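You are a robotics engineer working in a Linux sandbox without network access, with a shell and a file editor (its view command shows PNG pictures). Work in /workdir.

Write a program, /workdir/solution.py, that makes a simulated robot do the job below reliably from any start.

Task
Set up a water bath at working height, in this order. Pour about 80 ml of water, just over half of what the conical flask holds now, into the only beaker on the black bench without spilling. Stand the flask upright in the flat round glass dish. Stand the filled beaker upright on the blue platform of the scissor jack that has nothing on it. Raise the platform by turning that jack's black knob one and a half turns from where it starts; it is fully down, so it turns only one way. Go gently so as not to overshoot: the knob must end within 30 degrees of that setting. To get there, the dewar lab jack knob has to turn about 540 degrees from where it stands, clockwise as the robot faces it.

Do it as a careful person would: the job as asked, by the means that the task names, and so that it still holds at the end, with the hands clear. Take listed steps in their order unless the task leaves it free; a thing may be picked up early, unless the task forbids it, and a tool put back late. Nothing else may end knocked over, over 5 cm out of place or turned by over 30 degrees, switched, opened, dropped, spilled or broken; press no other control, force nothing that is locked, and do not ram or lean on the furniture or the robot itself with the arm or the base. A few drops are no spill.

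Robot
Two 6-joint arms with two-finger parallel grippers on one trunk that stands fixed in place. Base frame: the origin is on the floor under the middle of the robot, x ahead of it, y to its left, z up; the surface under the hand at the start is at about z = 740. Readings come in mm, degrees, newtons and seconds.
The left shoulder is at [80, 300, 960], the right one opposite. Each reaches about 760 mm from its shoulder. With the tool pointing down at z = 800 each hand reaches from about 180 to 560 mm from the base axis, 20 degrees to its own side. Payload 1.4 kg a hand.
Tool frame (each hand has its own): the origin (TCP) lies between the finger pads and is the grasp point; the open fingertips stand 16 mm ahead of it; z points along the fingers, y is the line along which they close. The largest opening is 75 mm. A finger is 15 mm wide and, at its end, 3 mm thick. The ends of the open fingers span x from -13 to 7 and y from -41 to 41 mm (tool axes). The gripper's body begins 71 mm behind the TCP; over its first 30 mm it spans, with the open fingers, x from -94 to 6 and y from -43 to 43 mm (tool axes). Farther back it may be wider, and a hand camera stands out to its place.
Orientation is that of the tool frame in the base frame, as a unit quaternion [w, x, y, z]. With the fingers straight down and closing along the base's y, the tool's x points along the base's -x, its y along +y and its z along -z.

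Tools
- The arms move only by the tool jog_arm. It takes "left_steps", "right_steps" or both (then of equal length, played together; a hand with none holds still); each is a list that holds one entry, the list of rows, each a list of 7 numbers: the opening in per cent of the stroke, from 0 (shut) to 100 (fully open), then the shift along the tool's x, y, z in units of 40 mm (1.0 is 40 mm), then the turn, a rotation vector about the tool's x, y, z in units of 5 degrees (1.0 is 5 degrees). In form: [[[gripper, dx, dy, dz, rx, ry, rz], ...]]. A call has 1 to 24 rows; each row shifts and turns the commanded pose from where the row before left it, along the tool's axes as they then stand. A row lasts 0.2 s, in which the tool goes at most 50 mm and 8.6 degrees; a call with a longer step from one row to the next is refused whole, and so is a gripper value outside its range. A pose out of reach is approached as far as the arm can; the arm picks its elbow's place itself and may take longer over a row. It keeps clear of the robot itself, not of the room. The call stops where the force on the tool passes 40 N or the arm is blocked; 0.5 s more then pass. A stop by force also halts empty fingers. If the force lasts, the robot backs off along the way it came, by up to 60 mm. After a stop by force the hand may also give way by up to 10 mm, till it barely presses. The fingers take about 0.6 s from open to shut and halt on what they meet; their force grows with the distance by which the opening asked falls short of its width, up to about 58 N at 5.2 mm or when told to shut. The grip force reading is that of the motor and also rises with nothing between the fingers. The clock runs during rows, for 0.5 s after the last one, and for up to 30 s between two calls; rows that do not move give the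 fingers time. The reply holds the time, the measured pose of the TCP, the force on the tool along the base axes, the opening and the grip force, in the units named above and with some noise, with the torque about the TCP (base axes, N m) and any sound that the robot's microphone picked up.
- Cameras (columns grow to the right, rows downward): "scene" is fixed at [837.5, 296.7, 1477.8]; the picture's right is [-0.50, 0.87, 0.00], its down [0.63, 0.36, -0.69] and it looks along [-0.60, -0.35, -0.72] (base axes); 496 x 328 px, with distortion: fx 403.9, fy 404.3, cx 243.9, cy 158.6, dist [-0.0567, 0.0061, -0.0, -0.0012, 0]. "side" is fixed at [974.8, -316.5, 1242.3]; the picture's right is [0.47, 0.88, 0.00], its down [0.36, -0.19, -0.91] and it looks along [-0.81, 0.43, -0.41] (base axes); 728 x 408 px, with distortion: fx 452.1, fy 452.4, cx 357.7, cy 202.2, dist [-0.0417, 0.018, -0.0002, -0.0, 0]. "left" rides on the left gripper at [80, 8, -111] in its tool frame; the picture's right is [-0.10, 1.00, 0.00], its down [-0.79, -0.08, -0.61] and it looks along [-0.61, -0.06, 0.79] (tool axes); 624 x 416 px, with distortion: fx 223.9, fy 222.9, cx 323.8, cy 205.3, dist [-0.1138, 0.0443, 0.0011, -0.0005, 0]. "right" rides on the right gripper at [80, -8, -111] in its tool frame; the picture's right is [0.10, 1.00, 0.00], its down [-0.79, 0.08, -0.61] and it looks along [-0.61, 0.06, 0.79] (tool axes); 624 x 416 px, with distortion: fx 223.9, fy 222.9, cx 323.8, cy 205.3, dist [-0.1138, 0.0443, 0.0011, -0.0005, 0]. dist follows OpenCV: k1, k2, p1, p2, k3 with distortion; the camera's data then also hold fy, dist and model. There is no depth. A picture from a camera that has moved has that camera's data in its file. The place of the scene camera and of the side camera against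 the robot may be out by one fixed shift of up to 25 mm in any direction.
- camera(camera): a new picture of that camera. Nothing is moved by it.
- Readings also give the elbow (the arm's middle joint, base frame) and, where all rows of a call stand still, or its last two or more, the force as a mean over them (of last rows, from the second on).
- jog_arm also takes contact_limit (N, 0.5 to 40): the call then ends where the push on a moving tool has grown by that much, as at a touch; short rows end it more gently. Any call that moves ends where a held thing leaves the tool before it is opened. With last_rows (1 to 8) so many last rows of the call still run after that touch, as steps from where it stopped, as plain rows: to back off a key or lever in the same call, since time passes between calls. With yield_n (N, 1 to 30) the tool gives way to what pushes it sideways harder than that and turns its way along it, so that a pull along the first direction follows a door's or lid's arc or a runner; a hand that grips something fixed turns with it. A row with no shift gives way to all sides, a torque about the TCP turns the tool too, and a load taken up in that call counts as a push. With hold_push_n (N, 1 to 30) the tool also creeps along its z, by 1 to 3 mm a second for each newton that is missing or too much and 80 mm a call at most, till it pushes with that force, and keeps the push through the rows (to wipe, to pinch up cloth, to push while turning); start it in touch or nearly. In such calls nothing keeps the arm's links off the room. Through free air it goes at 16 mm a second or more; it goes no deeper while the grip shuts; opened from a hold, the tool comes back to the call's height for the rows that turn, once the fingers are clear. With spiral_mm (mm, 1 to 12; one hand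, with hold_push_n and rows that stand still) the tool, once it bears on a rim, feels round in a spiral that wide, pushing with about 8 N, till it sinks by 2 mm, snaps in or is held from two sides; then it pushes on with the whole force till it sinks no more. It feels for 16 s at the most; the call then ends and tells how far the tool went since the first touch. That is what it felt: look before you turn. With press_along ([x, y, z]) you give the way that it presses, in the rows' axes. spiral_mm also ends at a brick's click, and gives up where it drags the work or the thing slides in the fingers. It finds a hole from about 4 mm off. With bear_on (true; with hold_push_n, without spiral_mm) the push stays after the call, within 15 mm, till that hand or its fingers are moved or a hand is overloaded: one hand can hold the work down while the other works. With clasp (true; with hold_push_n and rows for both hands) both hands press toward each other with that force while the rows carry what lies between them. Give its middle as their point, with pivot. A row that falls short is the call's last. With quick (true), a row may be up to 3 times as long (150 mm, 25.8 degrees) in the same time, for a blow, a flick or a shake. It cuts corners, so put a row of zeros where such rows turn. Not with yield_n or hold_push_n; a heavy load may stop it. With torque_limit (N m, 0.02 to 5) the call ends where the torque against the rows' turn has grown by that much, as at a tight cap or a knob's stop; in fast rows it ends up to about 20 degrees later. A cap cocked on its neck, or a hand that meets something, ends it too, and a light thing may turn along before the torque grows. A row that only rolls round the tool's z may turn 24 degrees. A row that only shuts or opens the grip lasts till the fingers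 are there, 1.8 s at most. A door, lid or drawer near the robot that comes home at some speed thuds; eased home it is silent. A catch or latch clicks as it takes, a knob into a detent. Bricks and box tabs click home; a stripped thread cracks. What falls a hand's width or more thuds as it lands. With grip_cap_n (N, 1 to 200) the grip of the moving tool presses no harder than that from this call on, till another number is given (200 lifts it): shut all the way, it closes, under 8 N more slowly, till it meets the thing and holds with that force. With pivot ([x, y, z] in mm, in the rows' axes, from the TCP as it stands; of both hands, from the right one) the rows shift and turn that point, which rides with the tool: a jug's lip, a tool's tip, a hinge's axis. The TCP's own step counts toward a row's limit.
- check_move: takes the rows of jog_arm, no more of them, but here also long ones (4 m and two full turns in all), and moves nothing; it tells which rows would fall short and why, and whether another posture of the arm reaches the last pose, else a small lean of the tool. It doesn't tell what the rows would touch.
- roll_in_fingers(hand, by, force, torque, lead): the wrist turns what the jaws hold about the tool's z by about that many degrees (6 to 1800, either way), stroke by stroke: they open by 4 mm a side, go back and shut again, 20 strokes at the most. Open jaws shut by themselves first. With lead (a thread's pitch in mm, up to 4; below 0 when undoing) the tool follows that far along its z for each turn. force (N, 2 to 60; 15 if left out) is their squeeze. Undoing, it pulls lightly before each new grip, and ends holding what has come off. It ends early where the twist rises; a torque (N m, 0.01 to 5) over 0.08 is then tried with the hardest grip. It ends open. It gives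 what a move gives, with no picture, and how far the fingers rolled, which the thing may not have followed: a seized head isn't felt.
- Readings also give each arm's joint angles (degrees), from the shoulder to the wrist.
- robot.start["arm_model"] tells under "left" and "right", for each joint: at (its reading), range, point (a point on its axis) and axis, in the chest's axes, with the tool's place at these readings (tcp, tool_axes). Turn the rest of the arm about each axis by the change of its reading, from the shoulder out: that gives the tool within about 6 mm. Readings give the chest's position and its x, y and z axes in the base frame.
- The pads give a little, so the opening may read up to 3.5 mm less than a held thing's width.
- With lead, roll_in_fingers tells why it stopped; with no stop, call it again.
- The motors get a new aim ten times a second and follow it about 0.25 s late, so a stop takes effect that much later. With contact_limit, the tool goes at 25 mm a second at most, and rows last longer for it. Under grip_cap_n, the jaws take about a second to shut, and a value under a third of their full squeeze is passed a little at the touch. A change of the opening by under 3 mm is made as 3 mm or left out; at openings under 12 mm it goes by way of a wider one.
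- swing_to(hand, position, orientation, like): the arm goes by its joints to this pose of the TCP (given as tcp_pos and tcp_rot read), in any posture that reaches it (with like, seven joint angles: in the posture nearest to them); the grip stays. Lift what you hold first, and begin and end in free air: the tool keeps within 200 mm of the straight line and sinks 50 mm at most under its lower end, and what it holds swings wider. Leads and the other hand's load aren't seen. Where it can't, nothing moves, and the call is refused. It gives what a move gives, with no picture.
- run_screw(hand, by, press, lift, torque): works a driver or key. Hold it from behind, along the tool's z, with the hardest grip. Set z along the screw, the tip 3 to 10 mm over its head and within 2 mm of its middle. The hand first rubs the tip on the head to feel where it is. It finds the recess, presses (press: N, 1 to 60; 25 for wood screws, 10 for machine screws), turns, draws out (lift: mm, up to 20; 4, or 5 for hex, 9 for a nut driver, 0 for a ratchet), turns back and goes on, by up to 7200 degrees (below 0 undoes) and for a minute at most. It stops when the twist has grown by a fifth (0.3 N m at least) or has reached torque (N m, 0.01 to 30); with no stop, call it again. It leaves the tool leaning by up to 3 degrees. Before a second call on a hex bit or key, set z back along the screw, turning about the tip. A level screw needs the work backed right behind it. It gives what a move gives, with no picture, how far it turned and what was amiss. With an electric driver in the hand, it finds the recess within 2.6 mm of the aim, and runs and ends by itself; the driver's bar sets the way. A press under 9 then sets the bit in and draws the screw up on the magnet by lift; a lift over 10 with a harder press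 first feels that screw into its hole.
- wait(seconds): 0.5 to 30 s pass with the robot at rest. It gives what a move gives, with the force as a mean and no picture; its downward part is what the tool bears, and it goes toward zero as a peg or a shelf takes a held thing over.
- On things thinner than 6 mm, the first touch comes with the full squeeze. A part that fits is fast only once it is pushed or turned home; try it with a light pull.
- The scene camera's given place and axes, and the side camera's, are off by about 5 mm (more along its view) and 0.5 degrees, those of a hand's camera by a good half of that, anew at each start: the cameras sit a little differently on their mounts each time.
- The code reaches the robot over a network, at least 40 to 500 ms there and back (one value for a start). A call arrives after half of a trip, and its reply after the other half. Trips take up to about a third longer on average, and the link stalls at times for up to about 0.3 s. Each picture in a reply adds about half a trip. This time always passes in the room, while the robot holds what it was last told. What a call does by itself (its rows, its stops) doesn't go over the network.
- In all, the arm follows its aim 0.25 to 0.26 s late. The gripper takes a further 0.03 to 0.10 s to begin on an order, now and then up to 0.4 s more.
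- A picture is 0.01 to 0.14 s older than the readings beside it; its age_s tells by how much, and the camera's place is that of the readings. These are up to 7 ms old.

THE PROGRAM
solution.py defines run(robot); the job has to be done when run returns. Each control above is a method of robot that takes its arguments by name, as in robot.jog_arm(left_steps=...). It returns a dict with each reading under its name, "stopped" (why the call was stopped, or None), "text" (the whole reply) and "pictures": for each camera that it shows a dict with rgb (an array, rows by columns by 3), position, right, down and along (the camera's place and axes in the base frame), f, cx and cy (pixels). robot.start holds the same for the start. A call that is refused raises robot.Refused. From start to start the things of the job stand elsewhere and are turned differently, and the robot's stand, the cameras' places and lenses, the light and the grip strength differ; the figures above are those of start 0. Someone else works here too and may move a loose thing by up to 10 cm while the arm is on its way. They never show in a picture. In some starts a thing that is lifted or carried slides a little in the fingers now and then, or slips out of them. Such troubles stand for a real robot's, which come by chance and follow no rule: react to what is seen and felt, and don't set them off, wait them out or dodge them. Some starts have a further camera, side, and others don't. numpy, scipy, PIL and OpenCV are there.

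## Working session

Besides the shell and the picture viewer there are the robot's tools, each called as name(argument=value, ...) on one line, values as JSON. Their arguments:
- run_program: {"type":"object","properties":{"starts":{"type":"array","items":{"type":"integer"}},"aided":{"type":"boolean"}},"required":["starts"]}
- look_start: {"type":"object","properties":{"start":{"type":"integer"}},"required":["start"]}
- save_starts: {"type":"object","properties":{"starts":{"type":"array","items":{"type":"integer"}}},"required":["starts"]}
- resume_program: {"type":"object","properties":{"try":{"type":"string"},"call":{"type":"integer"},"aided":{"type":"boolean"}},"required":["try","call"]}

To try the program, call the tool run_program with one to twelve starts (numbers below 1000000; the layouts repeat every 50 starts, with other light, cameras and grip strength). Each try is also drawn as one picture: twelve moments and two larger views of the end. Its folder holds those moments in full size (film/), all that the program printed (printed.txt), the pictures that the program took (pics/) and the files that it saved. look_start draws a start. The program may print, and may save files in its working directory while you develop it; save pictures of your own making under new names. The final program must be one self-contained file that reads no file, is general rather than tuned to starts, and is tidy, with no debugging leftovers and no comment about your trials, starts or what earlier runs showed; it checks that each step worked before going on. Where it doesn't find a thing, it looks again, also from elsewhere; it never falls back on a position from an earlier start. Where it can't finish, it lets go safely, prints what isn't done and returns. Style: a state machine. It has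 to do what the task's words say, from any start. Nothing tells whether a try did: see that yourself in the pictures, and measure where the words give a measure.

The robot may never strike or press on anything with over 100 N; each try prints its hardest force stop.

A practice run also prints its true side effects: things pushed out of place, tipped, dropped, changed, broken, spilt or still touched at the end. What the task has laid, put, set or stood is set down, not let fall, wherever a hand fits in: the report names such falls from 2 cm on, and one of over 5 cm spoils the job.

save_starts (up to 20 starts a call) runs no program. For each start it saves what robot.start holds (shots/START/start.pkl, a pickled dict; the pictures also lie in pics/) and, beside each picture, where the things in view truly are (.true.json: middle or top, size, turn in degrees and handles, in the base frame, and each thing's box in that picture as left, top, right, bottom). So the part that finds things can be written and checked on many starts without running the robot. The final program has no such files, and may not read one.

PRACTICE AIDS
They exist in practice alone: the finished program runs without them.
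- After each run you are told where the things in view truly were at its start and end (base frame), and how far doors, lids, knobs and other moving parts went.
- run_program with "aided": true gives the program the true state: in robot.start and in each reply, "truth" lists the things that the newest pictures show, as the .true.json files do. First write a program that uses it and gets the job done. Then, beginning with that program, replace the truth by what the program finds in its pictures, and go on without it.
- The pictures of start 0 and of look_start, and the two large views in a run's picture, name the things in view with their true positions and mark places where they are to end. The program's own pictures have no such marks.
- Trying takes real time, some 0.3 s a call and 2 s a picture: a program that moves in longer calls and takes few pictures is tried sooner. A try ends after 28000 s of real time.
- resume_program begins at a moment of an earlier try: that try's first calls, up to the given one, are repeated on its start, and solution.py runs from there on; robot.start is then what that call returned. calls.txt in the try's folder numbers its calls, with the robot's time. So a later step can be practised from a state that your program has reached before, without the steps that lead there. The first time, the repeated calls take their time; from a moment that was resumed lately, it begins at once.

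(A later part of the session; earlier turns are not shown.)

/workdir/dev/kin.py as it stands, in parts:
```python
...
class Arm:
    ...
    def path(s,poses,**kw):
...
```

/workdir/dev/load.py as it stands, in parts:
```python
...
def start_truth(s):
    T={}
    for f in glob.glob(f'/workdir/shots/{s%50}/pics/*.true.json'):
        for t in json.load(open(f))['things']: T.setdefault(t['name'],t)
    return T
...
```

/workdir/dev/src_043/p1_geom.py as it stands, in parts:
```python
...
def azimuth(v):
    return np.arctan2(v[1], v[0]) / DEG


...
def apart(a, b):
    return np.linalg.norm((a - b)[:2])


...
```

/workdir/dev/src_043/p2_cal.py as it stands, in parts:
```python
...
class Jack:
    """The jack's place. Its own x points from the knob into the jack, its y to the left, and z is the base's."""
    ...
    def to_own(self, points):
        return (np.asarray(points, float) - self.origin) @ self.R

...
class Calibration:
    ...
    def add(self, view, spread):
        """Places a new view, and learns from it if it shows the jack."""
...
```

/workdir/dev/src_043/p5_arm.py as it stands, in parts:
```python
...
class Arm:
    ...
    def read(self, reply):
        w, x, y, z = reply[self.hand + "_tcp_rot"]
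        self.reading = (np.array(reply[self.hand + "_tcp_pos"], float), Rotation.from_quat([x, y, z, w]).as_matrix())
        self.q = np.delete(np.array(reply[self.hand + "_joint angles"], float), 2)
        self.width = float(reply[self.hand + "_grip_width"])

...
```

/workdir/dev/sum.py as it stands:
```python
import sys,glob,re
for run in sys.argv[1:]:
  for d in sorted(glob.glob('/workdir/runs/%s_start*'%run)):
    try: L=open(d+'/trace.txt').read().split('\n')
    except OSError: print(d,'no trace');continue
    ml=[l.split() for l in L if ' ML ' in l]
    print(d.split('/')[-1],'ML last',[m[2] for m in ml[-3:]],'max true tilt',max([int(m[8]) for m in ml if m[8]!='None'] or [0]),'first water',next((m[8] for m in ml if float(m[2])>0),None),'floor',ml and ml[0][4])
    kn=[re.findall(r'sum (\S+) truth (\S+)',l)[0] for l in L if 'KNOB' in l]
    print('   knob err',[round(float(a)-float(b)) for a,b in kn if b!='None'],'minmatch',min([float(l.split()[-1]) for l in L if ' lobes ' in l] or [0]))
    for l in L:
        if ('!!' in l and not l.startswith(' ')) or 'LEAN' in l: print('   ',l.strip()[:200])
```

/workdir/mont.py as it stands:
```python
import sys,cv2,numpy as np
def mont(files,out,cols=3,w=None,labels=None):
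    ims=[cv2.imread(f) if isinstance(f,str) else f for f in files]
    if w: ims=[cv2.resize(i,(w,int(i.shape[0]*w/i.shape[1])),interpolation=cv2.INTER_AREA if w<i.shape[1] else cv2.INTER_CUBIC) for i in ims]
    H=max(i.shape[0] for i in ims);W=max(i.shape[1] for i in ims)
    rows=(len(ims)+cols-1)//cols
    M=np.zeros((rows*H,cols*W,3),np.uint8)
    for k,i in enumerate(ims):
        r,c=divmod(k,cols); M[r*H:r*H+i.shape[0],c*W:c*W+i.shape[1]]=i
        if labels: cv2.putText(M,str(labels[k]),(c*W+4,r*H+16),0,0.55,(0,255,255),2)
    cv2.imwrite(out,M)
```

View /workdir/runs/043_start147/film.png

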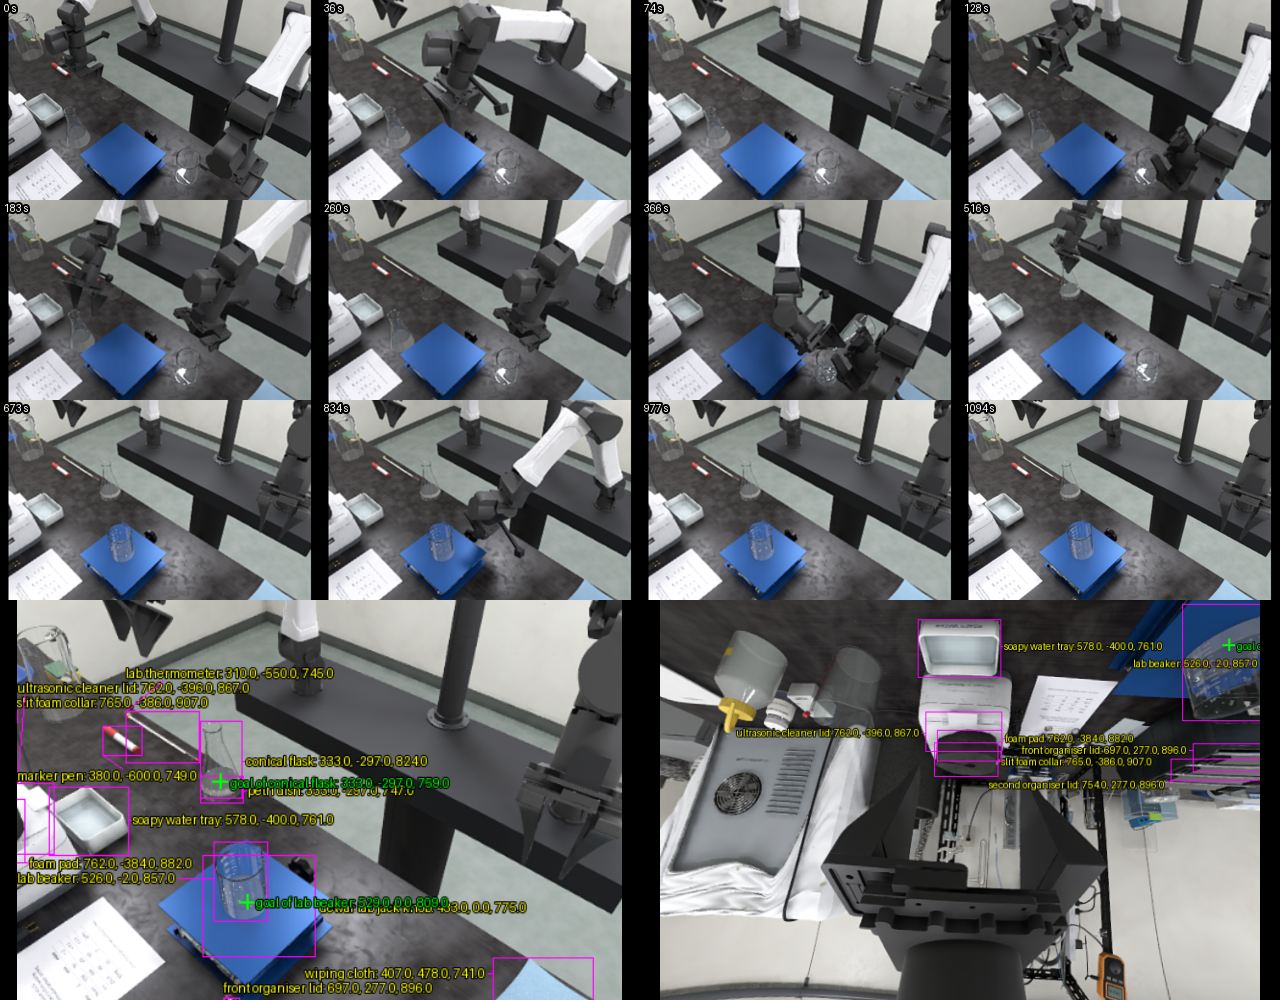

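run_program(starts=[149,100,101,103,104,106,107,109], aided=true)

```text
start 149: the program ran to its end; ended at 708 s after 492 calls; force stops 0; side effects: none; picture: runs/044_start149/film.png
truly, at the start (base frame, mm): conical flask middle [585.0, -138.0, 812.0], turned 108.0 degrees; lab beaker middle [447.0, 274.0, 787.0], turned -115.0 degrees; petri dish middle [394.0, -235.0, 747.0], turned 116.0 degrees; dewar lab jack top top [530.0, 50.0, 796.0], turned -90.0 degrees; dewar lab jack knob middle [433.0, 50.0, 768.0], turned to -0.0 degrees (shut 0.0, open 5040.0); lid middle [590.0, 410.0, 829.0], turned -90.0 degrees; soapy water tray middle [578.0, -350.0, 761.0], turned -90.0 degrees; silica sand jar middle [590.0, 410.0, 786.0], turned -90.0 degrees; lab thermometer middle [310.0, -500.0, 745.0], turned -90.0 degrees; wiping cloth middle [407.0, 528.0, 741.0], its own corners [[284.0, 654.0, 741.0], [280.0, 415.0, 741.0], [521.0, 408.0, 741.0], [526.0, 647.0, 741.0]], 100% lying open; lid middle [590.0, 490.0, 829.0], turned -90.0 degrees; dewar lab jack thrust collar middle [440.0, 50.0, 768.0], slid to -0.0 (shut -2.0, open 70.0); marker pen middle [380.0, -550.0, 749.0], turned -90.0 degrees; silica gel jar middle [590.0, 490.0, 786.0], turned -90.0 degrees; dewar lab jack upper inner arm middle [498.0, 50.0, 779.0], turned to -0.0 degrees (shut -2.0, open 62.0); dewar lab jack lower inner arm middle [486.0, 50.0, 764.0], turned to -0.0 degrees (shut -2.0, open 62.0)
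truly, at the end (base frame, mm): conical flask middle [396.0, -236.0, 824.0], turned 102.0 degrees; lab beaker middle [531.0, 49.0, 857.0], turned -91.0 degrees; petri dish middle [396.0, -236.0, 747.0], turned 114.0 degrees; dewar lab jack top top [529.0, 50.0, 809.0], turned -90.0 degrees; dewar lab jack knob middle [433.0, 50.0, 775.0], turned to 537.8 degrees (shut 0.0, open 5040.0); lid middle [590.0, 410.0, 829.0], turned -90.0 degrees; lid middle [590.0, 490.0, 829.0], turned -90.0 degrees; front organiser lid middle [697.0, 327.0, 896.0], turned to -0.0 degrees (shut 0.0, open 100.0); silica sand jar middle [590.0, 410.0, 786.0], turned -90.0 degrees; soapy water tray middle [578.0, -350.0, 761.0], turned -90.0 degrees; silica gel jar middle [590.0, 490.0, 786.0], turned -90.0 degrees; wiping cloth middle [407.0, 528.0, 741.0], its own corners [[284.0, 654.0, 741.0], [280.0, 415.0, 741.0], [521.0, 408.0, 741.0], [526.0, 647.0, 741.0]], 100% lying open; second organiser lid middle [754.0, 327.0, 896.0], turned to -0.0 degrees (shut 0.0, open 100.0); lab thermometer middle [310.0, -500.0, 745.0], turned -90.0 degrees; marker pen middle [380.0, -550.0, 749.0], turned -90.0 degrees; slit foam collar middle [765.0, -336.0, 907.0]
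truly, parts that move: dewar lab jack knob turns from 0 (shut) to 5040 (open) degrees: -0 at the start, -0 to 537.8 on the way, 537.8 at the end; dewar lab jack thrust collar slides from -2 (shut) to 70 (open) mm: -0 at the start, -0 to 6.8 on the way, 6.8 at the end; dewar lab jack upper inner arm turns from -2 (shut) to 62 (open) degrees: -0 at the start, -0 to 4.8 on the way, 4.8 at the end; dewar lab jack lower inner arm turns from -2 (shut) to 62 (open) degrees: -0 at the start, -0 to 2.4 on the way, 2.4 at the end; front organiser lid turns from 0 (shut) to 100 (open) degrees: -0 at the start, -0 to -0 on the way, -0 at the end; dewar lab jack platform slides from 0 (shut) to 126 (open) mm: -0 at the start, -0 to 13.4 on the way, 13.4 at the end; dewar lab jack upper outer arm turns from -2 (shut) to 62 (open) degrees: -0 at the start, -0 to 4.8 on the way, 4.8 at the end; dewar lab jack lower outer arm turns from -2 (shut) to 62 (open) degrees: -0 at the start, -0 to 4.8 on the way, 4.8 at the end
Trouble: the beaker has slid in the fingers

start 100: the program ran to its end; ended at 486 s after 289 calls; force stops 0; side effects: none; picture: runs/044_start100/film.png
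truly, at the start (base frame, mm): conical flask middle [536.0, -155.0, 812.0], turned -92.0 degrees; lab beaker middle [490.0, 248.0, 787.0], turned -87.0 degrees; petri dish middle [384.0, -174.0, 747.0], turned -127.0 degrees; dewar lab jack top top [480.0, 0.0, 796.0], turned -90.0 degrees; dewar lab jack knob middle [383.0, 0.0, 768.0], turned to -0.0 degrees (shut 0.0, open 5040.0); lid middle [540.0, 360.0, 829.0], turned -90.0 degrees; silica sand jar middle [540.0, 360.0, 786.0], turned -90.0 degrees; lid middle [540.0, 440.0, 829.0], turned -90.0 degrees; soapy water tray middle [528.0, -400.0, 761.0], turned -90.0 degrees; silica gel jar middle [540.0, 440.0, 786.0], turned -90.0 degrees; wiping cloth middle [357.0, 478.0, 741.0], its own corners [[234.0, 604.0, 741.0], [230.0, 365.0, 741.0], [471.0, 358.0, 741.0], [476.0, 597.0, 741.0]], 100% lying open; front organiser lid middle [647.0, 277.0, 896.0], turned to -0.0 degrees (shut 0.0, open 100.0); second organiser lid middle [704.0, 277.0, 896.0], turned to -0.0 degrees (shut 0.0, open 100.0); ultrasonic cleaner start key middle [704.0, -293.0, 815.0], slid to -0.0 (shut 0.0, open 2.0); lab thermometer middle [260.0, -550.0, 745.0], turned -90.0 degrees; dewar lab jack thrust collar middle [390.0, 0.0, 768.0], slid to -0.0 (shut -2.0, open 70.0)
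truly, at the end (base frame, mm): conical flask middle [536.0, -155.0, 812.0], turned -92.0 degrees; lab beaker middle [563.0, 291.0, 787.0], turned -91.0 degrees; petri dish middle [384.0, -174.0, 747.0], turned -127.0 degrees; dewar lab jack top top [480.0, 0.0, 796.0], turned -90.0 degrees; dewar lab jack knob middle [383.0, 0.0, 768.0], turned to -0.0 degrees (shut 0.0, open 5040.0); lid middle [540.0, 360.0, 829.0], turned -90.0 degrees; lid middle [540.0, 440.0, 829.0], turned -90.0 degrees; front organiser lid middle [647.0, 277.0, 896.0], turned to -0.0 degrees (shut 0.0, open 100.0); silica sand jar middle [540.0, 360.0, 786.0], turned -90.0 degrees; silica gel jar middle [540.0, 440.0, 786.0], turned -90.0 degrees; slit foam collar middle [715.0, -386.0, 907.0]; soapy water tray middle [528.0, -400.0, 761.0], turned -90.0 degrees; second organiser lid middle [704.0, 277.0, 896.0], turned to -0.0 degrees (shut 0.0, open 100.0); foam pad middle [712.0, -384.0, 882.0]; ultrasonic cleaner lid middle [712.0, -396.0, 867.0], turned to -0.0 degrees (shut 0.0, open 100.0); wiping cloth middle [357.0, 478.0, 741.0], its own corners [[234.0, 604.0, 741.0], [230.0, 365.0, 741.0], [471.0, 358.0, 741.0], [476.0, 597.0, 741.0]], 100% lying open
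truly, parts that move: dewar lab jack knob turns from 0 (shut) to 5040 (open) degrees: -0 at the start, -0 to -0 on the way, -0 at the end; front organiser lid turns from 0 (shut) to 100 (open) degrees: -0 at the start, -0 to -0 on the way, -0 at the end; second organiser lid turns from 0 (shut) to 100 (open) degrees: -0 at the start, -0 to -0 on the way, -0 at the end; ultrasonic cleaner start key slides from 0 (shut) to 2 (open) mm: -0 at the start, -0 to -0 on the way, -0 at the end; dewar lab jack thrust collar slides from -2 (shut) to 70 (open) mm: -0 at the start, -0 to -0 on the way, -0 at the end; dewar lab jack platform slides from 0 (shut) to 126 (open) mm: -0 at the start, -0 to -0 on the way, -0 at the end; dewar lab jack lower inner arm turns from -2 (shut) to 62 (open) degrees: -0 at the start, -0 to -0 on the way, -0 at the end; dewar lab jack upper outer arm turns from -2 (shut) to 62 (open) degrees: -0 at the start, -0 to -0 on the way, -0 at the end
Trouble: the beaker cannot be gripped where it stands
Trouble: there is no room to move the beaker
Trouble: there is no room to move the beaker
Trouble: there is no room to move the beaker
Trouble: there is no room to move the beaker
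Trouble: there is no room to move the beaker
Trouble: there is no room to move the beaker
Trouble: there is no room to move the beaker
Trouble: there is no room to move the beaker
Trouble: there is no room to move the beaker
Not done: pouring 80 ml into the beaker
Not done: standing the flask in the dish
Not done: standing the beaker on the jack
Not done: turning the knob

start 101: the program ran to its end; ended at 607 s after 405 calls; force stops 0; side effects: none; picture: runs/044_start101/film.png
truly, at the start (base frame, mm): conical flask middle [534.0, -299.0, 812.0], turned 147.0 degrees; lab beaker middle [366.0, 138.0, 787.0], turned -170.0 degrees; petri dish middle [375.0, -276.0, 747.0], turned 138.0 degrees; dewar lab jack top top [530.0, -50.0, 796.0], turned -90.0 degrees; dewar lab jack knob middle [433.0, -50.0, 768.0], turned to -0.0 degrees (shut 0.0, open 5040.0); lab thermometer middle [310.0, -600.0, 745.0], turned -90.0 degrees; marker pen middle [380.0, -650.0, 749.0], turned -90.0 degrees; wiping cloth middle [407.0, 428.0, 741.0], its own corners [[284.0, 554.0, 741.0], [280.0, 315.0, 741.0], [521.0, 308.0, 741.0], [526.0, 547.0, 741.0]], 100% lying open; lid middle [590.0, 310.0, 829.0], turned -90.0 degrees; lid middle [590.0, 390.0, 829.0], turned -90.0 degrees; silica sand jar middle [590.0, 310.0, 786.0], turned -90.0 degrees; silica gel jar middle [590.0, 390.0, 786.0], turned -90.0 degrees; front organiser lid middle [697.0, 227.0, 896.0], turned to -0.0 degrees (shut 0.0, open 100.0); soapy water tray middle [578.0, -450.0, 761.0], turned -90.0 degrees; water jug middle [385.0, -895.0, 845.0], turned -140.0 degrees; second organiser lid middle [754.0, 227.0, 896.0], turned to -0.0 degrees (shut 0.0, open 100.0)
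truly, at the end (base frame, mm): conical flask middle [376.0, -277.0, 824.0], turned 151.0 degrees; lab beaker middle [533.0, -51.0, 857.0], turned -140.0 degrees; petri dish middle [376.0, -277.0, 747.0], turned 136.0 degrees; dewar lab jack top top [529.0, -50.0, 809.0], turned -90.0 degrees; dewar lab jack knob middle [433.0, -50.0, 775.0], turned to 539.4 degrees (shut 0.0, open 5040.0); lid middle [590.0, 390.0, 829.0], turned -90.0 degrees; lid middle [590.0, 310.0, 829.0], turned -90.0 degrees; wiping cloth middle [407.0, 428.0, 741.0], its own corners [[284.0, 554.0, 741.0], [280.0, 315.0, 741.0], [521.0, 308.0, 741.0], [526.0, 547.0, 741.0]], 100% lying open; silica gel jar middle [590.0, 390.0, 786.0], turned -90.0 degrees; silica sand jar middle [590.0, 310.0, 786.0], turned -90.0 degrees; front organiser lid middle [697.0, 227.0, 896.0], turned to -0.0 degrees (shut 0.0, open 100.0); soapy water tray middle [578.0, -450.0, 761.0], turned -90.0 degrees; slit foam collar middle [765.0, -436.0, 907.0]; foam pad middle [762.0, -434.0, 882.0]; second organiser lid middle [754.0, 227.0, 896.0], turned to -0.0 degrees (shut 0.0, open 100.0); ultrasonic cleaner lid middle [762.0, -446.0, 867.0], turned to -0.0 degrees (shut 0.0, open 100.0)
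truly, parts that move: dewar lab jack knob turns from 0 (shut) to 5040 (open) degrees: -0 at the start, -0 to 539.4 on the way, 539.4 at the end; front organiser lid turns from 0 (shut) to 100 (open) degrees: -0 at the start, -0 to -0 on the way, -0 at the end; second organiser lid turns from 0 (shut) to 100 (open) degrees: -0 at the start, -0 to -0 on the way, -0 at the end; dewar lab jack platform slides from 0 (shut) to 126 (open) mm: -0 at the start, -0 to 13.5 on the way, 13.5 at the end; dewar lab jack upper inner arm turns from -2 (shut) to 62 (open) degrees: -0 at the start, -0 to 4.8 on the way, 4.8 at the end; dewar lab jack thrust collar slides from -2 (shut) to 70 (open) mm: -0 at the start, -0 to 6.8 on the way, 6.8 at the end; dewar lab jack lower inner arm turns from -2 (shut) to 62 (open) degrees: -0 at the start, -0 to 2.4 on the way, 2.4 at the end; dewar lab jack upper outer arm turns from -2 (shut) to 62 (open) degrees: -0 at the start, -0 to 4.8 on the way, 4.8 at the end

start 103: the program ran to its end; ended at 862 s after 538 calls; force stops 0; side effects: none; picture: runs/044_start103/film.png
truly, at the start (base frame, mm): conical flask middle [581.0, -252.0, 812.0], turned -100.0 degrees; lab beaker middle [531.0, 162.0, 787.0], turned -86.0 degrees; petri dish middle [421.0, -203.0, 747.0], turned -118.0 degrees; dewar lab jack top top [530.0, 0.0, 796.0], turned -90.0 degrees; dewar lab jack knob middle [433.0, 0.0, 768.0], turned to -0.0 degrees (shut 0.0, open 5040.0); lid middle [590.0, 360.0, 829.0], turned -90.0 degrees; silica sand jar middle [590.0, 360.0, 786.0], turned -90.0 degrees; wiping cloth middle [407.0, 478.0, 741.0], its own corners [[284.0, 604.0, 741.0], [280.0, 365.0, 741.0], [521.0, 358.0, 741.0],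 [526.0, 597.0, 741.0]], 100% lying open; soapy water tray middle [578.0, -400.0, 761.0], turned -90.0 degrees; silica gel jar middle [590.0, 440.0, 786.0], turned -90.0 degrees; front organiser lid middle [697.0, 277.0, 896.0], turned to -0.0 degrees (shut 0.0, open 100.0); lab thermometer middle [310.0, -550.0, 745.0], turned -90.0 degrees; dewar lab jack thrust collar middle [440.0, 0.0, 768.0], slid to -0.0 (shut -2.0, open 70.0); marker pen middle [380.0, -600.0, 749.0], turned -90.0 degrees; dewar lab jack upper inner arm middle [498.0, 0.0, 779.0], turned to -0.0 degrees (shut -2.0, open 62.0); dewar lab jack lower inner arm middle [486.0, 0.0, 764.0], turned to -0.0 degrees (shut -2.0, open 62.0)
truly, at the end (base frame, mm): conical flask middle [422.0, -205.0, 824.0], turned -70.0 degrees; lab beaker middle [534.0, -2.0, 857.0], turned -108.0 degrees; petri dish middle [422.0, -205.0, 747.0], turned -120.0 degrees; dewar lab jack top top [531.0, 0.0, 809.0], turned -90.0 degrees; dewar lab jack knob middle [435.0, 0.0, 775.0], turned to 539.0 degrees (shut 0.0, open 5040.0); lid middle [590.0, 360.0, 829.0], turned -90.0 degrees; front organiser lid middle [697.0, 277.0, 896.0], turned to -0.0 degrees (shut 0.0, open 100.0); silica sand jar middle [590.0, 360.0, 786.0], turned -90.0 degrees; silica gel jar middle [590.0, 440.0, 786.0], turned -90.0 degrees; wiping cloth middle [407.0, 478.0, 741.0], its own corners [[284.0, 604.0, 741.0], [280.0, 365.0, 741.0], [521.0, 358.0, 741.0], [526.0, 597.0, 741.0]], 100% lying open; soapy water tray middle [578.0, -400.0, 761.0], turned -90.0 degrees; slit foam collar middle [765.0, -386.0, 907.0]; second organiser lid middle [754.0, 277.0, 896.0], turned to -0.0 degrees (shut 0.0, open 100.0); foam pad middle [762.0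, -384.0, 882.0]; lab thermometer middle [310.0, -550.0, 745.0], turned -90.0 degrees; ultrasonic cleaner lid middle [762.0, -396.0, 867.0], turned to -0.0 degrees (shut 0.0, open 100.0)
truly, parts that move: dewar lab jack knob turns from 0 (shut) to 5040 (open) degrees: -0 at the start, -0 to 539 on the way, 539 at the end; front organiser lid turns from 0 (shut) to 100 (open) degrees: -0 at the start, -0 to -0 on the way, -0 at the end; dewar lab jack thrust collar slides from -2 (shut) to 70 (open) mm: -0 at the start, -0 to 6.8 on the way, 6.8 at the end; dewar lab jack upper inner arm turns from -2 (shut) to 62 (open) degrees: -0 at the start, -0 to 4.8 on the way, 4.8 at the end; dewar lab jack lower inner arm turns from -2 (shut) to 62 (open) degrees: -0 at the start, -0 to 2.4 on the way, 2.4 at the end; second organiser lid turns from 0 (shut) to 100 (open) degrees: -0 at the start, -0 to -0 on the way, -0 at the end; dewar lab jack platform slides from 0 (shut) to 126 (open) mm: -0 at the start, -0 to 13.5 on the way, 13.5 at the end; dewar lab jack upper outer arm turns from -2 (shut) to 62 (open) degrees: -0 at the start, -0 to 4.8 on the way, 4.8 at the end

start 104: the program ran to its end; ended at 894 s after 460 calls; force stops 0; side effects: none; picture: runs/044_start104/film.png
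truly, at the start (base frame, mm): conical flask middle [532.0, -190.0, 812.0], turned 105.0 degrees; lab beaker middle [320.0, 89.0, 787.0], turned -143.0 degrees; petri dish middle [292.0, -269.0, 747.0], turned -118.0 degrees; dewar lab jack top top [480.0, 0.0, 796.0], turned -90.0 degrees; dewar lab jack knob middle [383.0, 0.0, 768.0], turned to -0.0 degrees (shut 0.0, open 5040.0); lid middle [540.0, 360.0, 829.0], turned -90.0 degrees; silica sand jar middle [540.0, 360.0, 786.0], turned -90.0 degrees; soapy water tray middle [528.0, -400.0, 761.0], turned -90.0 degrees; lid middle [540.0, 440.0, 829.0], turned -90.0 degrees; silica gel jar middle [540.0, 440.0, 786.0], turned -90.0 degrees; wiping cloth middle [357.0, 478.0, 741.0], its own corners [[234.0, 604.0, 741.0], [230.0, 365.0, 741.0], [471.0, 358.0, 741.0], [476.0, 597.0, 741.0]], 100% lying open; front organiser lid middle [647.0, 277.0, 896.0], turned to -0.0 degrees (shut 0.0, open 100.0); second organiser lid middle [704.0, 277.0, 896.0], turned to -0.0 degrees (shut 0.0, open 100.0); ultrasonic cleaner start key middle [704.0, -293.0, 815.0], slid to -0.0 (shut 0.0, open 2.0); dewar lab jack thrust collar middle [390.0, 0.0, 768.0], slid to -0.0 (shut -2.0, open 70.0); lab thermometer middle [260.0, -550.0, 745.0], turned -90.0 degrees
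truly, at the end (base frame, mm): conical flask middle [293.0, -269.0, 824.0], turned 56.0 degrees; lab beaker middle [478.0, 2.0, 857.0], turned -105.0 degrees; petri dish middle [293.0, -269.0, 747.0], turned -120.0 degrees; dewar lab jack top top [481.0, 0.0, 809.0], turned -90.0 degrees; dewar lab jack knob middle [385.0, 0.0, 775.0], turned to 538.4 degrees (shut 0.0, open 5040.0); lid middle [540.0, 360.0, 829.0], turned -90.0 degrees; front organiser lid middle [647.0, 277.0, 896.0], turned to -0.0 degrees (shut 0.0, open 100.0); slit foam collar middle [715.0, -386.0, 907.0]; soapy water tray middle [528.0, -400.0, 761.0], turned -90.0 degrees; second organiser lid middle [704.0, 277.0, 896.0], turned to -0.0 degrees (shut 0.0, open 100.0); foam pad middle [712.0, -384.0, 882.0]; ultrasonic cleaner lid middle [712.0, -396.0, 867.0], turned to -0.0 degrees (shut 0.0, open 100.0); wiping cloth middle [357.0, 478.0, 741.0], its own corners [[234.0, 604.0, 741.0], [230.0, 365.0, 741.0], [471.0, 358.0, 741.0], [476.0, 597.0, 741.0]], 100% lying open; ultrasonic cleaner start key middle [704.0, -293.0, 815.0], slid to -0.0 (shut 0.0, open 2.0); third organiser lid middle [761.0, 277.0, 896.0], turned to -0.0 degrees (shut 0.0, open 100.0); lab thermometer middle [260.0, -550.0, 745.0], turned -90.0 degrees
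truly, parts that move: dewar lab jack knob turns from 0 (shut) to 5040 (open) degrees: -0 at the start, -0 to 538.4 on the way, 538.4 at the end; front organiser lid turns from 0 (shut) to 100 (open) degrees: -0 at the start, -0 to -0 on the way, -0 at the end; second organiser lid turns from 0 (shut) to 100 (open) degrees: -0 at the start, -0 to -0 on the way, -0 at the end; ultrasonic cleaner start key slides from 0 (shut) to 2 (open) mm: -0 at the start, -0 to -0 on the way, -0 at the end; dewar lab jack thrust collar slides from -2 (shut) to 70 (open) mm: -0 at the start, -0 to 6.8 on the way, 6.8 at the end; dewar lab jack platform slides from 0 (shut) to 126 (open) mm: -0 at the start, -0 to 13.5 on the way, 13.5 at the end; dewar lab jack lower inner arm turns from -2 (shut) to 62 (open) degrees: -0 at the start, -0 to 2.4 on the way, 2.4 at the end; dewar lab jack upper outer arm turns from -2 (shut) to 62 (open) degrees: -0 at the start, -0 to 4.8 on the way, 4.8 at the end

start 106: the program ran to its end; ended at 790 s after 435 calls; force stops 0; side effects: none; picture: runs/044_start106/film.png
truly, at the start (base frame, mm): conical flask middle [565.0, -274.0, 812.0], turned 3.0 degrees; lab beaker middle [395.0, 240.0, 787.0], turned 136.0 degrees; petri dish middle [347.0, -179.0, 747.0], turned 107.0 degrees; dewar lab jack top top [530.0, 0.0, 796.0], turned -90.0 degrees; dewar lab jack knob middle [433.0, 0.0, 768.0], turned to -0.0 degrees (shut 0.0, open 5040.0); lid middle [590.0, 360.0, 829.0], turned -90.0 degrees; silica sand jar middle [590.0, 360.0, 786.0], turned -90.0 degrees; wiping cloth middle [407.0, 478.0, 741.0], its own corners [[284.0, 604.0, 741.0], [280.0, 365.0, 741.0], [521.0, 358.0, 741.0], [526.0, 597.0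, 741.0]], 100% lying open; soapy water tray middle [578.0, -400.0, 761.0], turned -90.0 degrees; lid middle [590.0, 440.0, 829.0], turned -90.0 degrees; silica gel jar middle [590.0, 440.0, 786.0], turned -90.0 degrees; front organiser lid middle [697.0, 277.0, 896.0], turned to -0.0 degrees (shut 0.0, open 100.0); lab thermometer middle [310.0, -550.0, 745.0], turned -90.0 degrees; dewar lab jack thrust collar middle [440.0, 0.0, 768.0], slid to -0.0 (shut -2.0, open 70.0); marker pen middle [380.0, -600.0, 749.0], turned -90.0 degrees; dewar lab jack lower inner arm middle [486.0, 0.0, 764.0], turned to -0.0 degrees (shut -2.0, open 62.0)
truly, at the end (base frame, mm): conical flask middle [351.0, -178.0, 824.0], turned 23.0 degrees; lab beaker middle [529.0, -2.0, 857.0], turned 154.0 degrees; petri dish middle [352.0, -178.0, 747.0], turned 107.0 degrees; dewar lab jack top top [528.0, 0.0, 809.0], turned -90.0 degrees; dewar lab jack knob middle [432.0, 0.0, 775.0], turned to 539.9 degrees (shut 0.0, open 5040.0); lid middle [590.0, 360.0, 829.0], turned -90.0 degrees; lid middle [590.0, 440.0, 829.0], turned -90.0 degrees; front organiser lid middle [697.0, 277.0, 896.0], turned to -0.0 degrees (shut 0.0, open 100.0); silica sand jar middle [590.0, 360.0, 786.0], turned -90.0 degrees; silica gel jar middle [590.0, 440.0, 786.0], turned -90.0 degrees; wiping cloth middle [407.0, 478.0, 741.0], its own corners [[284.0, 604.0, 741.0], [280.0, 365.0, 741.0], [521.0, 358.0, 741.0], [526.0, 597.0, 741.0]], 100% lying open; soapy water tray middle [578.0, -400.0, 761.0], turned -90.0 degrees; slit foam collar middle [765.0, -386.0, 907.0]; second organiser lid middle [754.0, 277.0, 896.0], turned to -0.0 degrees (shut 0.0, open 100.0); foam pad middle [762.0, -384.0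, 882.0]; lab thermometer middle [310.0, -550.0, 745.0], turned -90.0 degrees
truly, parts that move: dewar lab jack knob turns from 0 (shut) to 5040 (open) degrees: -0 at the start, -0 to 539.9 on the way, 539.9 at the end; front organiser lid turns from 0 (shut) to 100 (open) degrees: -0 at the start, -0 to -0 on the way, -0 at the end; dewar lab jack thrust collar slides from -2 (shut) to 70 (open) mm: -0 at the start, -0 to 6.8 on the way, 6.8 at the end; dewar lab jack lower inner arm turns from -2 (shut) to 62 (open) degrees: -0 at the start, -0 to 2.4 on the way, 2.4 at the end; second organiser lid turns from 0 (shut) to 100 (open) degrees: -0 at the start, -0 to -0 on the way, -0 at the end; dewar lab jack platform slides from 0 (shut) to 126 (open) mm: -0 at the start, -0 to 13.5 on the way, 13.5 at the end; dewar lab jack upper outer arm turns from -2 (shut) to 62 (open) degrees: -0 at the start, -0 to 4.8 on the way, 4.8 at the end; dewar lab jack lower outer arm turns from -2 (shut) to 62 (open) degrees: -0 at the start, -0 to 4.8 on the way, 4.8 at the end

start 107: the program ran to its end; ended at 768 s after 530 calls; force stops 0; side effects: none; picture: runs/044_start107/film.png
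truly, at the start (base frame, mm): conical flask middle [571.0, -291.0, 812.0], turned 110.0 degrees; lab beaker middle [381.0, 254.0, 787.0], turned 154.0 degrees; petri dish middle [397.0, -445.0, 747.0], turned -12.0 degrees; dewar lab jack top top [530.0, -50.0, 796.0], turned -90.0 degrees; dewar lab jack knob middle [433.0, -50.0, 768.0], turned to -0.0 degrees (shut 0.0, open 5040.0); lab thermometer middle [310.0, -600.0, 745.0], turned -90.0 degrees; marker pen middle [380.0, -650.0, 749.0], turned -90.0 degrees; wiping cloth middle [407.0, 428.0, 741.0], its own corners [[284.0, 554.0, 741.0], [280.0, 315.0, 741.0], [521.0, 308.0, 741.0], [526.0, 547.0, 741.0]], 100% lying open; lid middle [590.0, 310.0, 829.0], turned -90.0 degrees; lid middle [590.0, 390.0, 829.0], turned -90.0 degrees; silica sand jar middle [590.0, 310.0, 786.0], turned -90.0 degrees; silica gel jar middle [590.0, 390.0, 786.0], turned -90.0 degrees; front organiser lid middle [697.0, 227.0, 896.0], turned to -0.0 degrees (shut 0.0, open 100.0); soapy water tray middle [578.0, -450.0, 761.0], turned -90.0 degrees; water jug middle [385.0, -895.0, 845.0], turned -140.0 degrees; second organiser lid middle [754.0, 227.0, 896.0], turned to -0.0 degrees (shut 0.0, open 100.0)
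truly, at the end (base frame, mm): conical flask middle [399.0, -446.0, 824.0], turned 84.0 degrees; lab beaker middle [529.0, -52.0, 857.0], turned 165.0 degrees; petri dish middle [399.0, -446.0, 747.0], turned -14.0 degrees; dewar lab jack top top [530.0, -50.0, 809.0], turned -90.0 degrees; dewar lab jack knob middle [434.0, -50.0, 775.0], turned to 538.1 degrees (shut 0.0, open 5040.0); lid middle [590.0, 310.0, 829.0], turned -90.0 degrees; lid middle [590.0, 390.0, 829.0], turned -90.0 degrees; wiping cloth middle [407.0, 428.0, 741.0], its own corners [[284.0, 554.0, 741.0], [280.0, 315.0, 741.0], [521.0, 308.0, 741.0], [526.0, 547.0, 741.0]], 100% lying open; silica sand jar middle [590.0, 310.0, 786.0], turned -90.0 degrees; silica gel jar middle [590.0, 390.0, 786.0], turned -90.0 degrees; front organiser lid middle [697.0, 227.0, 896.0], turned to -0.0 degrees (shut 0.0, open 100.0); soapy water tray middle [578.0, -450.0, 761.0], turned -90.0 degrees; slit foam collar middle [765.0, -436.0, 907.0]; second organiser lid middle [754.0, 227.0, 896.0], turned to -0.0 degrees (shut 0.0, open 100.0); foam pad middle [762.0, -434.0, 882.0]; ultrasonic cleaner lid middle [762.0, -446.0, 867.0], turned to -0.0 degrees (shut 0.0, open 100.0)
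truly, parts that move: dewar lab jack knob turns from 0 (shut) to 5040 (open) degrees: -0 at the start, -0 to 538.1 on the way, 538.1 at the end; front organiser lid turns from 0 (shut) to 100 (open) degrees: -0 at the start, -0 to -0 on the way, -0 at the end; second organiser lid turns from 0 (shut) to 100 (open) degrees: -0 at the start, -0 to -0 on the way, -0 at the end; dewar lab jack thrust collar slides from -2 (shut) to 70 (open) mm: -0 at the start, -0 to 6.8 on the way, 6.8 at the end; dewar lab jack upper inner arm turns from -2 (shut) to 62 (open) degrees: -0 at the start, -0 to 4.8 on the way, 4.8 at the end; dewar lab jack platform slides from 0 (shut) to 126 (open) mm: -0 at the start, -0 to 13.5 on the way, 13.5 at the end; dewar lab jack lower inner arm turns from -2 (shut) to 62 (open) degrees: -0 at the start, -0 to 2.4 on the way, 2.4 at the end; dewar lab jack upper outer arm turns from -2 (shut) to 62 (open) degrees: -0 at the start, -0 to 4.8 on the way, 4.8 at the end
Trouble: the right arm was stopped: stopped in row 8 (right hand): the held thing left the tool; the commanded pose is now the measured one

start 109: the program ran to its end; ended at 831 s after 539 calls; force stops 0; side effects: none; picture: runs/044_start109/film.png
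truly, at the start (base frame, mm): conical flask middle [627.0, -212.0, 812.0], turned 88.0 degrees; lab beaker middle [416.0, 193.0, 787.0], turned 73.0 degrees; petri dish middle [522.0, -310.0, 747.0], turned -172.0 degrees; dewar lab jack top top [580.0, 0.0, 796.0], turned -90.0 degrees; dewar lab jack knob middle [483.0, 0.0, 768.0], turned to -0.0 degrees (shut 0.0, open 5040.0); wiping cloth middle [457.0, 478.0, 741.0], its own corners [[334.0, 604.0, 741.0], [330.0, 365.0, 741.0], [571.0, 358.0, 741.0], [576.0, 597.0, 741.0]], 100% lying open; lid middle [640.0, 360.0, 829.0], turned -90.0 degrees; silica sand jar middle [640.0, 360.0, 786.0], turned -90.0 degrees; soapy water tray middle [628.0, -400.0, 761.0], turned -90.0 degrees; lab thermometer middle [360.0, -550.0, 745.0], turned -90.0 degrees; silica gel jar middle [640.0, 440.0, 786.0], turned -90.0 degrees; marker pen middle [430.0, -600.0, 749.0], turned -90.0 degrees; dewar lab jack thrust collar middle [490.0, 0.0, 768.0], slid to -0.0 (shut -2.0, open 70.0); front organiser lid middle [747.0, 277.0, 896.0], turned to -0.0 degrees (shut 0.0, open 100.0); dewar lab jack lower inner arm middle [536.0, 0.0, 764.0], turned to -0.0 degrees (shut -2.0, open 62.0); dewar lab jack upper inner arm middle [548.0, 0.0, 779.0], turned to -0.0 degrees (shut -2.0, open 62.0)
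truly, at the end (base frame, mm): conical flask middle [523.0, -313.0, 824.0], turned 89.0 degrees; lab beaker middle [580.0, -5.0, 857.0], turned 106.0 degrees; petri dish middle [523.0, -313.0, 747.0], turned -176.0 degrees; dewar lab jack top top [577.0, 0.0, 809.0], turned -90.0 degrees; dewar lab jack knob middle [481.0, 0.0, 775.0], turned to 539.9 degrees (shut 0.0, open 5040.0); wiping cloth middle [457.0, 478.0, 741.0], its own corners [[334.0, 604.0, 741.0], [330.0, 365.0, 741.0], [571.0, 358.0, 741.0], [576.0, 597.0, 741.0]], 100% lying open; silica sand jar middle [640.0, 360.0, 786.0], turned -90.0 degrees; front organiser lid middle [747.0, 277.0, 896.0], turned to -0.0 degrees (shut 0.0, open 100.0); soapy water tray middle [628.0, -400.0, 761.0], turned -90.0 degrees; lab thermometer middle [360.0, -550.0, 745.0], turned -90.0 degrees; marker pen middle [430.0, -600.0, 749.0], turned -90.0 degrees; second organiser lid middle [804.0, 277.0, 896.0], turned to -0.0 degrees (shut 0.0, open 100.0); slit foam collar middle [815.0, -386.0, 907.0]; foam pad middle [812.0, -384.0, 882.0]
truly, parts that move: dewar lab jack knob turns from 0 (shut) to 5040 (open) degrees: -0 at the start, -0 to 539.9 on the way, 539.9 at the end; dewar lab jack thrust collar slides from -2 (shut) to 70 (open) mm: -0 at the start, -0 to 6.8 on the way, 6.8 at the end; front organiser lid turns from 0 (shut) to 100 (open) degrees: -0 at the start, -0 to -0 on the way, -0 at the end; dewar lab jack lower inner arm turns from -2 (shut) to 62 (open) degrees: -0 at the start, -0 to 2.4 on the way, 2.4 at the end; dewar lab jack upper inner arm turns from -2 (shut) to 62 (open) degrees: -0 at the start, -0 to 4.8 on the way, 4.8 at the end; dewar lab jack platform slides from 0 (shut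) to 126 (open) mm: -0 at the start, -0 to 13.5 on the way, 13.5 at the end; dewar lab jack upper outer arm turns from -2 (shut) to 62 (open) degrees: -0 at the start, -0 to 4.8 on the way, 4.8 at the end; dewar lab jack lower outer arm turns from -2 (shut) to 62 (open) degrees: -0 at the start, -0 to 4.8 on the way, 4.8 at the end
Trouble: not found: the flask
Trouble: the beaker has slid in the fingers
```

View /workdir/runs/044_start100/film.png

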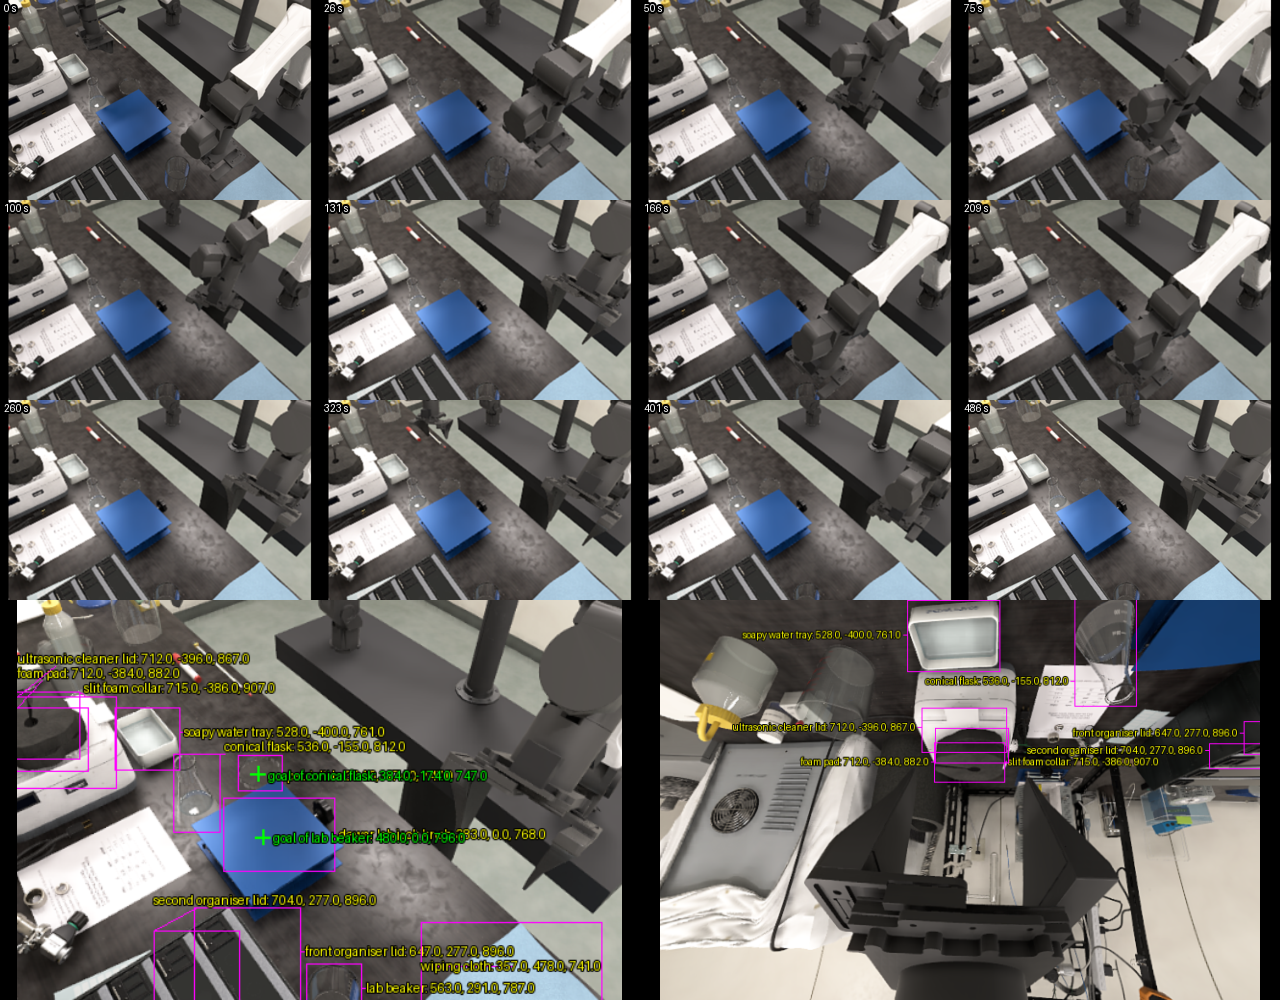

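```bash
cd /workdir; python3 dev/sum.py 044 | grep -v 'knob err' | cut -c1-170; python3 - <<'E'
import json,glob
T={}
for f in glob.glob('/workdir/shots/0/pics/*.true.json')+glob.glob('/workdir/shots/9/pics/*.true.json')[:0]:
    for t in json.load(open(f))['things']: T.setdefault(t['name']+str(t.get('centre') or t.get('top')),t)
for t in T.values(): print({k:v for k,v in t.items() if k in('name','centre','top','size','yaw')})
E
```

```text
044_start100 ML last [] max true tilt 0 first water None floor []
    82 arrange !! Trouble('the beaker cannot be gripped where it stands')
    125 arrange !! Trouble('there is no room to move the beaker')
    167 arrange !! Trouble('there is no room to move the beaker')
    210 arrange !! Trouble('there is no room to move the beaker')
    254 arrange !! Trouble('there is no room to move the beaker')
    298 arrange !! Trouble('there is no room to move the beaker')
    342 arrange !! Trouble('there is no room to move the beaker')
    387 arrange !! Trouble('there is no room to move the beaker')
    433 arrange !! Trouble('there is no room to move the beaker')
    479 arrange !! Trouble('there is no room to move the beaker')
044_start101 ML last ['87.1', '88.0', '88.0'] max true tilt 90 first water 83 floor 3.75
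    293 LEAN m 1.15 [ 376.31 -281.77  751.5 ] [0. 2. 0.] true 1
044_start103 ML last ['81.9', '81.9', '81.9'] max true tilt 90 first water 83 floor 3.50
    480 LEAN m 1.07 [ 425.65 -208.06  751.5 ] [-1. -1.  0.] true 1
044_start104 ML last ['87.1', '87.1', '87.1'] max true tilt 91 first water 85 floor 3.50
    344 LEAN m 1.07 [ 297.04 -277.82  751.5 ] [0. 0. 0.] true 0
044_start106 ML last ['80.1', '81.0', '81.0'] max true tilt 90 first water 83 floor 4.25
    362 LEAN m 1.11 [ 357.86 -175.52  751.5 ] [ 0. -2.  0.] true 2
044_start107 ML last ['82.7', '82.7', '82.7'] max true tilt 90 first water 84 floor 2.50
    298 stand_flask !! Trouble('the right arm was stopped: stopped in row 8 (right hand): the held thing left the tool; the commanded pose is now the measured one')
    451 LEAN m 1.14 [ 403.5  -446.33  751.5 ] [0. 1. 0.] true 1
044_start109 ML last ['81.0', '81.0', '81.9'] max true tilt 89 first water 83 floor 2.75
    312 stand_flask !! Trouble('not found: the flask')
    419 LEAN m 1.16 [ 523.52 -305.57  751.5 ] [0. 1. 0.] true 1
    447 stand_beaker !! Trouble('the beaker has slid in the fingers')
044_start149 ML last ['81.0', '80.1', '81.0'] max true tilt 89 first water 84 floor 3.50
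    90 arrange !! Trouble('the beaker has slid in the fingers')
    404 LEAN m 1.12 [ 399.   -238.39  751.5 ] [0. 0. 0.] true 1
{'name': 'conical flask', 'centre': [536.0, -155.0, 812.0], 'size': [84.0, 84.0, 145.0], 'yaw': -92.0}
{'name': 'lab beaker', 'centre': [490.0, 248.0, 787.0], 'size': [75.0, 71.0, 95.0], 'yaw': -87.0}
{'name': 'petri dish', 'centre': [384.0, -174.0, 747.0], 'size': [88.0, 88.0, 14.0], 'yaw': -127.0}
{'name': 'dewar lab jack top', 'top': [480.0, 0.0, 796.0], 'size': [188.0, 175.0], 'yaw': -90.0}
{'name': 'dewar lab jack knob', 'centre': [383.0, 0.0, 768.0]}
{'name': 'lid', 'centre': [540.0, 360.0, 829.0], 'size': [51.0, 51.0, 15.0], 'yaw': -90.0}
{'name': 'silica sand jar', 'centre': [540.0, 360.0, 786.0], 'size': [60.0, 60.0, 93.0], 'yaw': -90.0}
{'name': 'lid', 'centre': [540.0, 440.0, 829.0], 'size': [51.0, 51.0, 15.0], 'yaw': -90.0}
{'name': 'soapy water tray', 'centre': [528.0, -400.0, 761.0], 'size': [140.0, 88.0, 42.0], 'yaw': -90.0}
{'name': 'silica gel jar', 'centre': [540.0, 440.0, 786.0], 'size': [60.0, 60.0, 93.0], 'yaw': -90.0}
{'name': 'wiping cloth', 'centre': [357.0, 478.0, 741.0]}
{'name': 'front organiser lid', 'centre': [647.0, 277.0, 896.0]}
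{'name': 'second organiser lid', 'centre': [704.0, 277.0, 896.0]}
{'name': 'ultrasonic cleaner start key', 'centre': [704.0, -293.0, 815.0]}
{'name': 'lab thermometer', 'centre': [260.0, -550.0, 745.0], 'size': [300.0, 11.0, 11.0], 'yaw': -90.0}
{'name': 'dewar lab jack thrust collar', 'centre': [390.0, 0.0, 768.0]}
```

```bash
cd /workdir && cat dev/mv.py | head -20; cat > dev/moves.py <<'E'
exec(open('/workdir/dev/load.py').read())
seen={}
for d in sorted(glob.glob('/workdir/runs/0[2-9]*_start*')):
    if not os.path.exists(d+'/log.pkl'): continue
    s=int(d.split('start')[1])
    try: D=pickle.load(open(d+'/log.pkl','rb'));Q=D['q']
    except Exception as e: continue
    if not Q or 'truth' not in Q[0] or not any(r['truth'] for r in Q): continue
    T=start_truth(s);J=T['dewar lab jack top'];tj=Jack(J['top'][0],J['top'][1],J['yaw']+90)
    last={n:np.array(T[n]['centre']) for n in('conical flask','lab beaker','petri dish')};touched=set();out=[]
    for r in Q:
        if r.get('grasp') is not None or r.get('thing'):
            for n in last:
                if apart(last[n],r['pose'][0])<60: touched.add(n)
        for t in r['truth'] or []:
            n=t['name']
            if n in last:
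                c=np.array(t['centre'])
                if n in touched:
                    last[n]=c
                    if r.get('grasp') is None and apart(c,r['pose'][0])>100 and r['hand']==('left' if n=='lab beaker' else 'right'): touched.discard(n)
                    continue
                if apart(c,last[n])>35:
                    out.append('%s t=%.0f %s %s->%s d=%.0f az=%.0f'%(n,r['t'],'/'.join(r['tag'].split('/')[:3]),tj.to_own(last[n])[:2].round(),tj.to_own(c)[:2].round(),apart(c,last[n]),azimuth(c-last[n])));last[n]=c
    if s not in seen or len(out)>len(seen[s]): seen[s]=out
    del D,Q
print(len(seen),'starts')
for s,o in sorted(seen.items()):
    for x in o: print(s,x)
E
python3 dev/moves.py
```

```text
import pickle,glob,numpy as np,sys,os
exec(open('/workdir/dev/load.py').read())
seen=set()
for d in sorted(sum([glob.glob('/workdir/runs/%s_start*'%r) for r in sys.argv[1:]],[])):
    if not os.path.exists(d+'/log.pkl'): continue
    D=pickle.load(open(d+'/log.pkl','rb'))
    if isinstance(D,list): continue
    first={};out=[];held=set()
    R=sorted([(r['t'],r['truth'],r.get('tag'),r.get('grasp')) for r in D['q']],key=lambda x:x[0])
    for t,T,tag,g in R:
        if 'take' in (tag or '') and g is not None: held.add('lab beaker' if ('arrange' in tag or 'beaker' in tag) else 'conical flask')
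        if 'seat' in (tag or ''): held.add('petri dish')
        for x in T or []:
            n=x['name']
            if n in('conical flask','lab beaker','petri dish','dewar lab jack top') and n not in held:
                p=np.array(x.get('centre',x.get('top')))[:2]
                first.setdefault(n,p)
                if np.linalg.norm(p-first[n])>15: out.append((n,round(t),round(np.linalg.norm(p-first[n])),tag));held.add(n)
    s=d.split('start')[1]
    print(d[14:],out) if out else seen.add(s)
58 starts
6 lab beaker t=66 arrange/locate [-135.  240.]->[-191.  204.] d=67 az=-147
27 lab beaker t=70 arrange/take/close_in [-194.  242.]->[-197.  161.] d=81 az=-137
100 lab beaker t=81 arrange/take/close_in [ 10. 248.]->[ 83. 291.] d=85 az=30
103 lab beaker t=100 pour [  1. 162.]->[ 87. 156.] d=86 az=-4
112 lab beaker t=94 pour [-188.  174.]->[-108.  226.] d=95 az=33
114 lab beaker t=95 pour [-203.  164.]->[-134.  222.] d=90 az=40
117 lab beaker t=86 arrange/locate [-208.  186.]->[-195.  145.] d=43 az=-72
123 lab beaker t=67 arrange/locate [  2. 180.]->[ 44. 192.] d=44 az=16
127 lab beaker t=50 prepare/survey [-194.  242.]->[-196.  202.] d=40 az=-138
134 lab beaker t=88 pour [-175.  212.]->[-185.  156.] d=57 az=-100
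```

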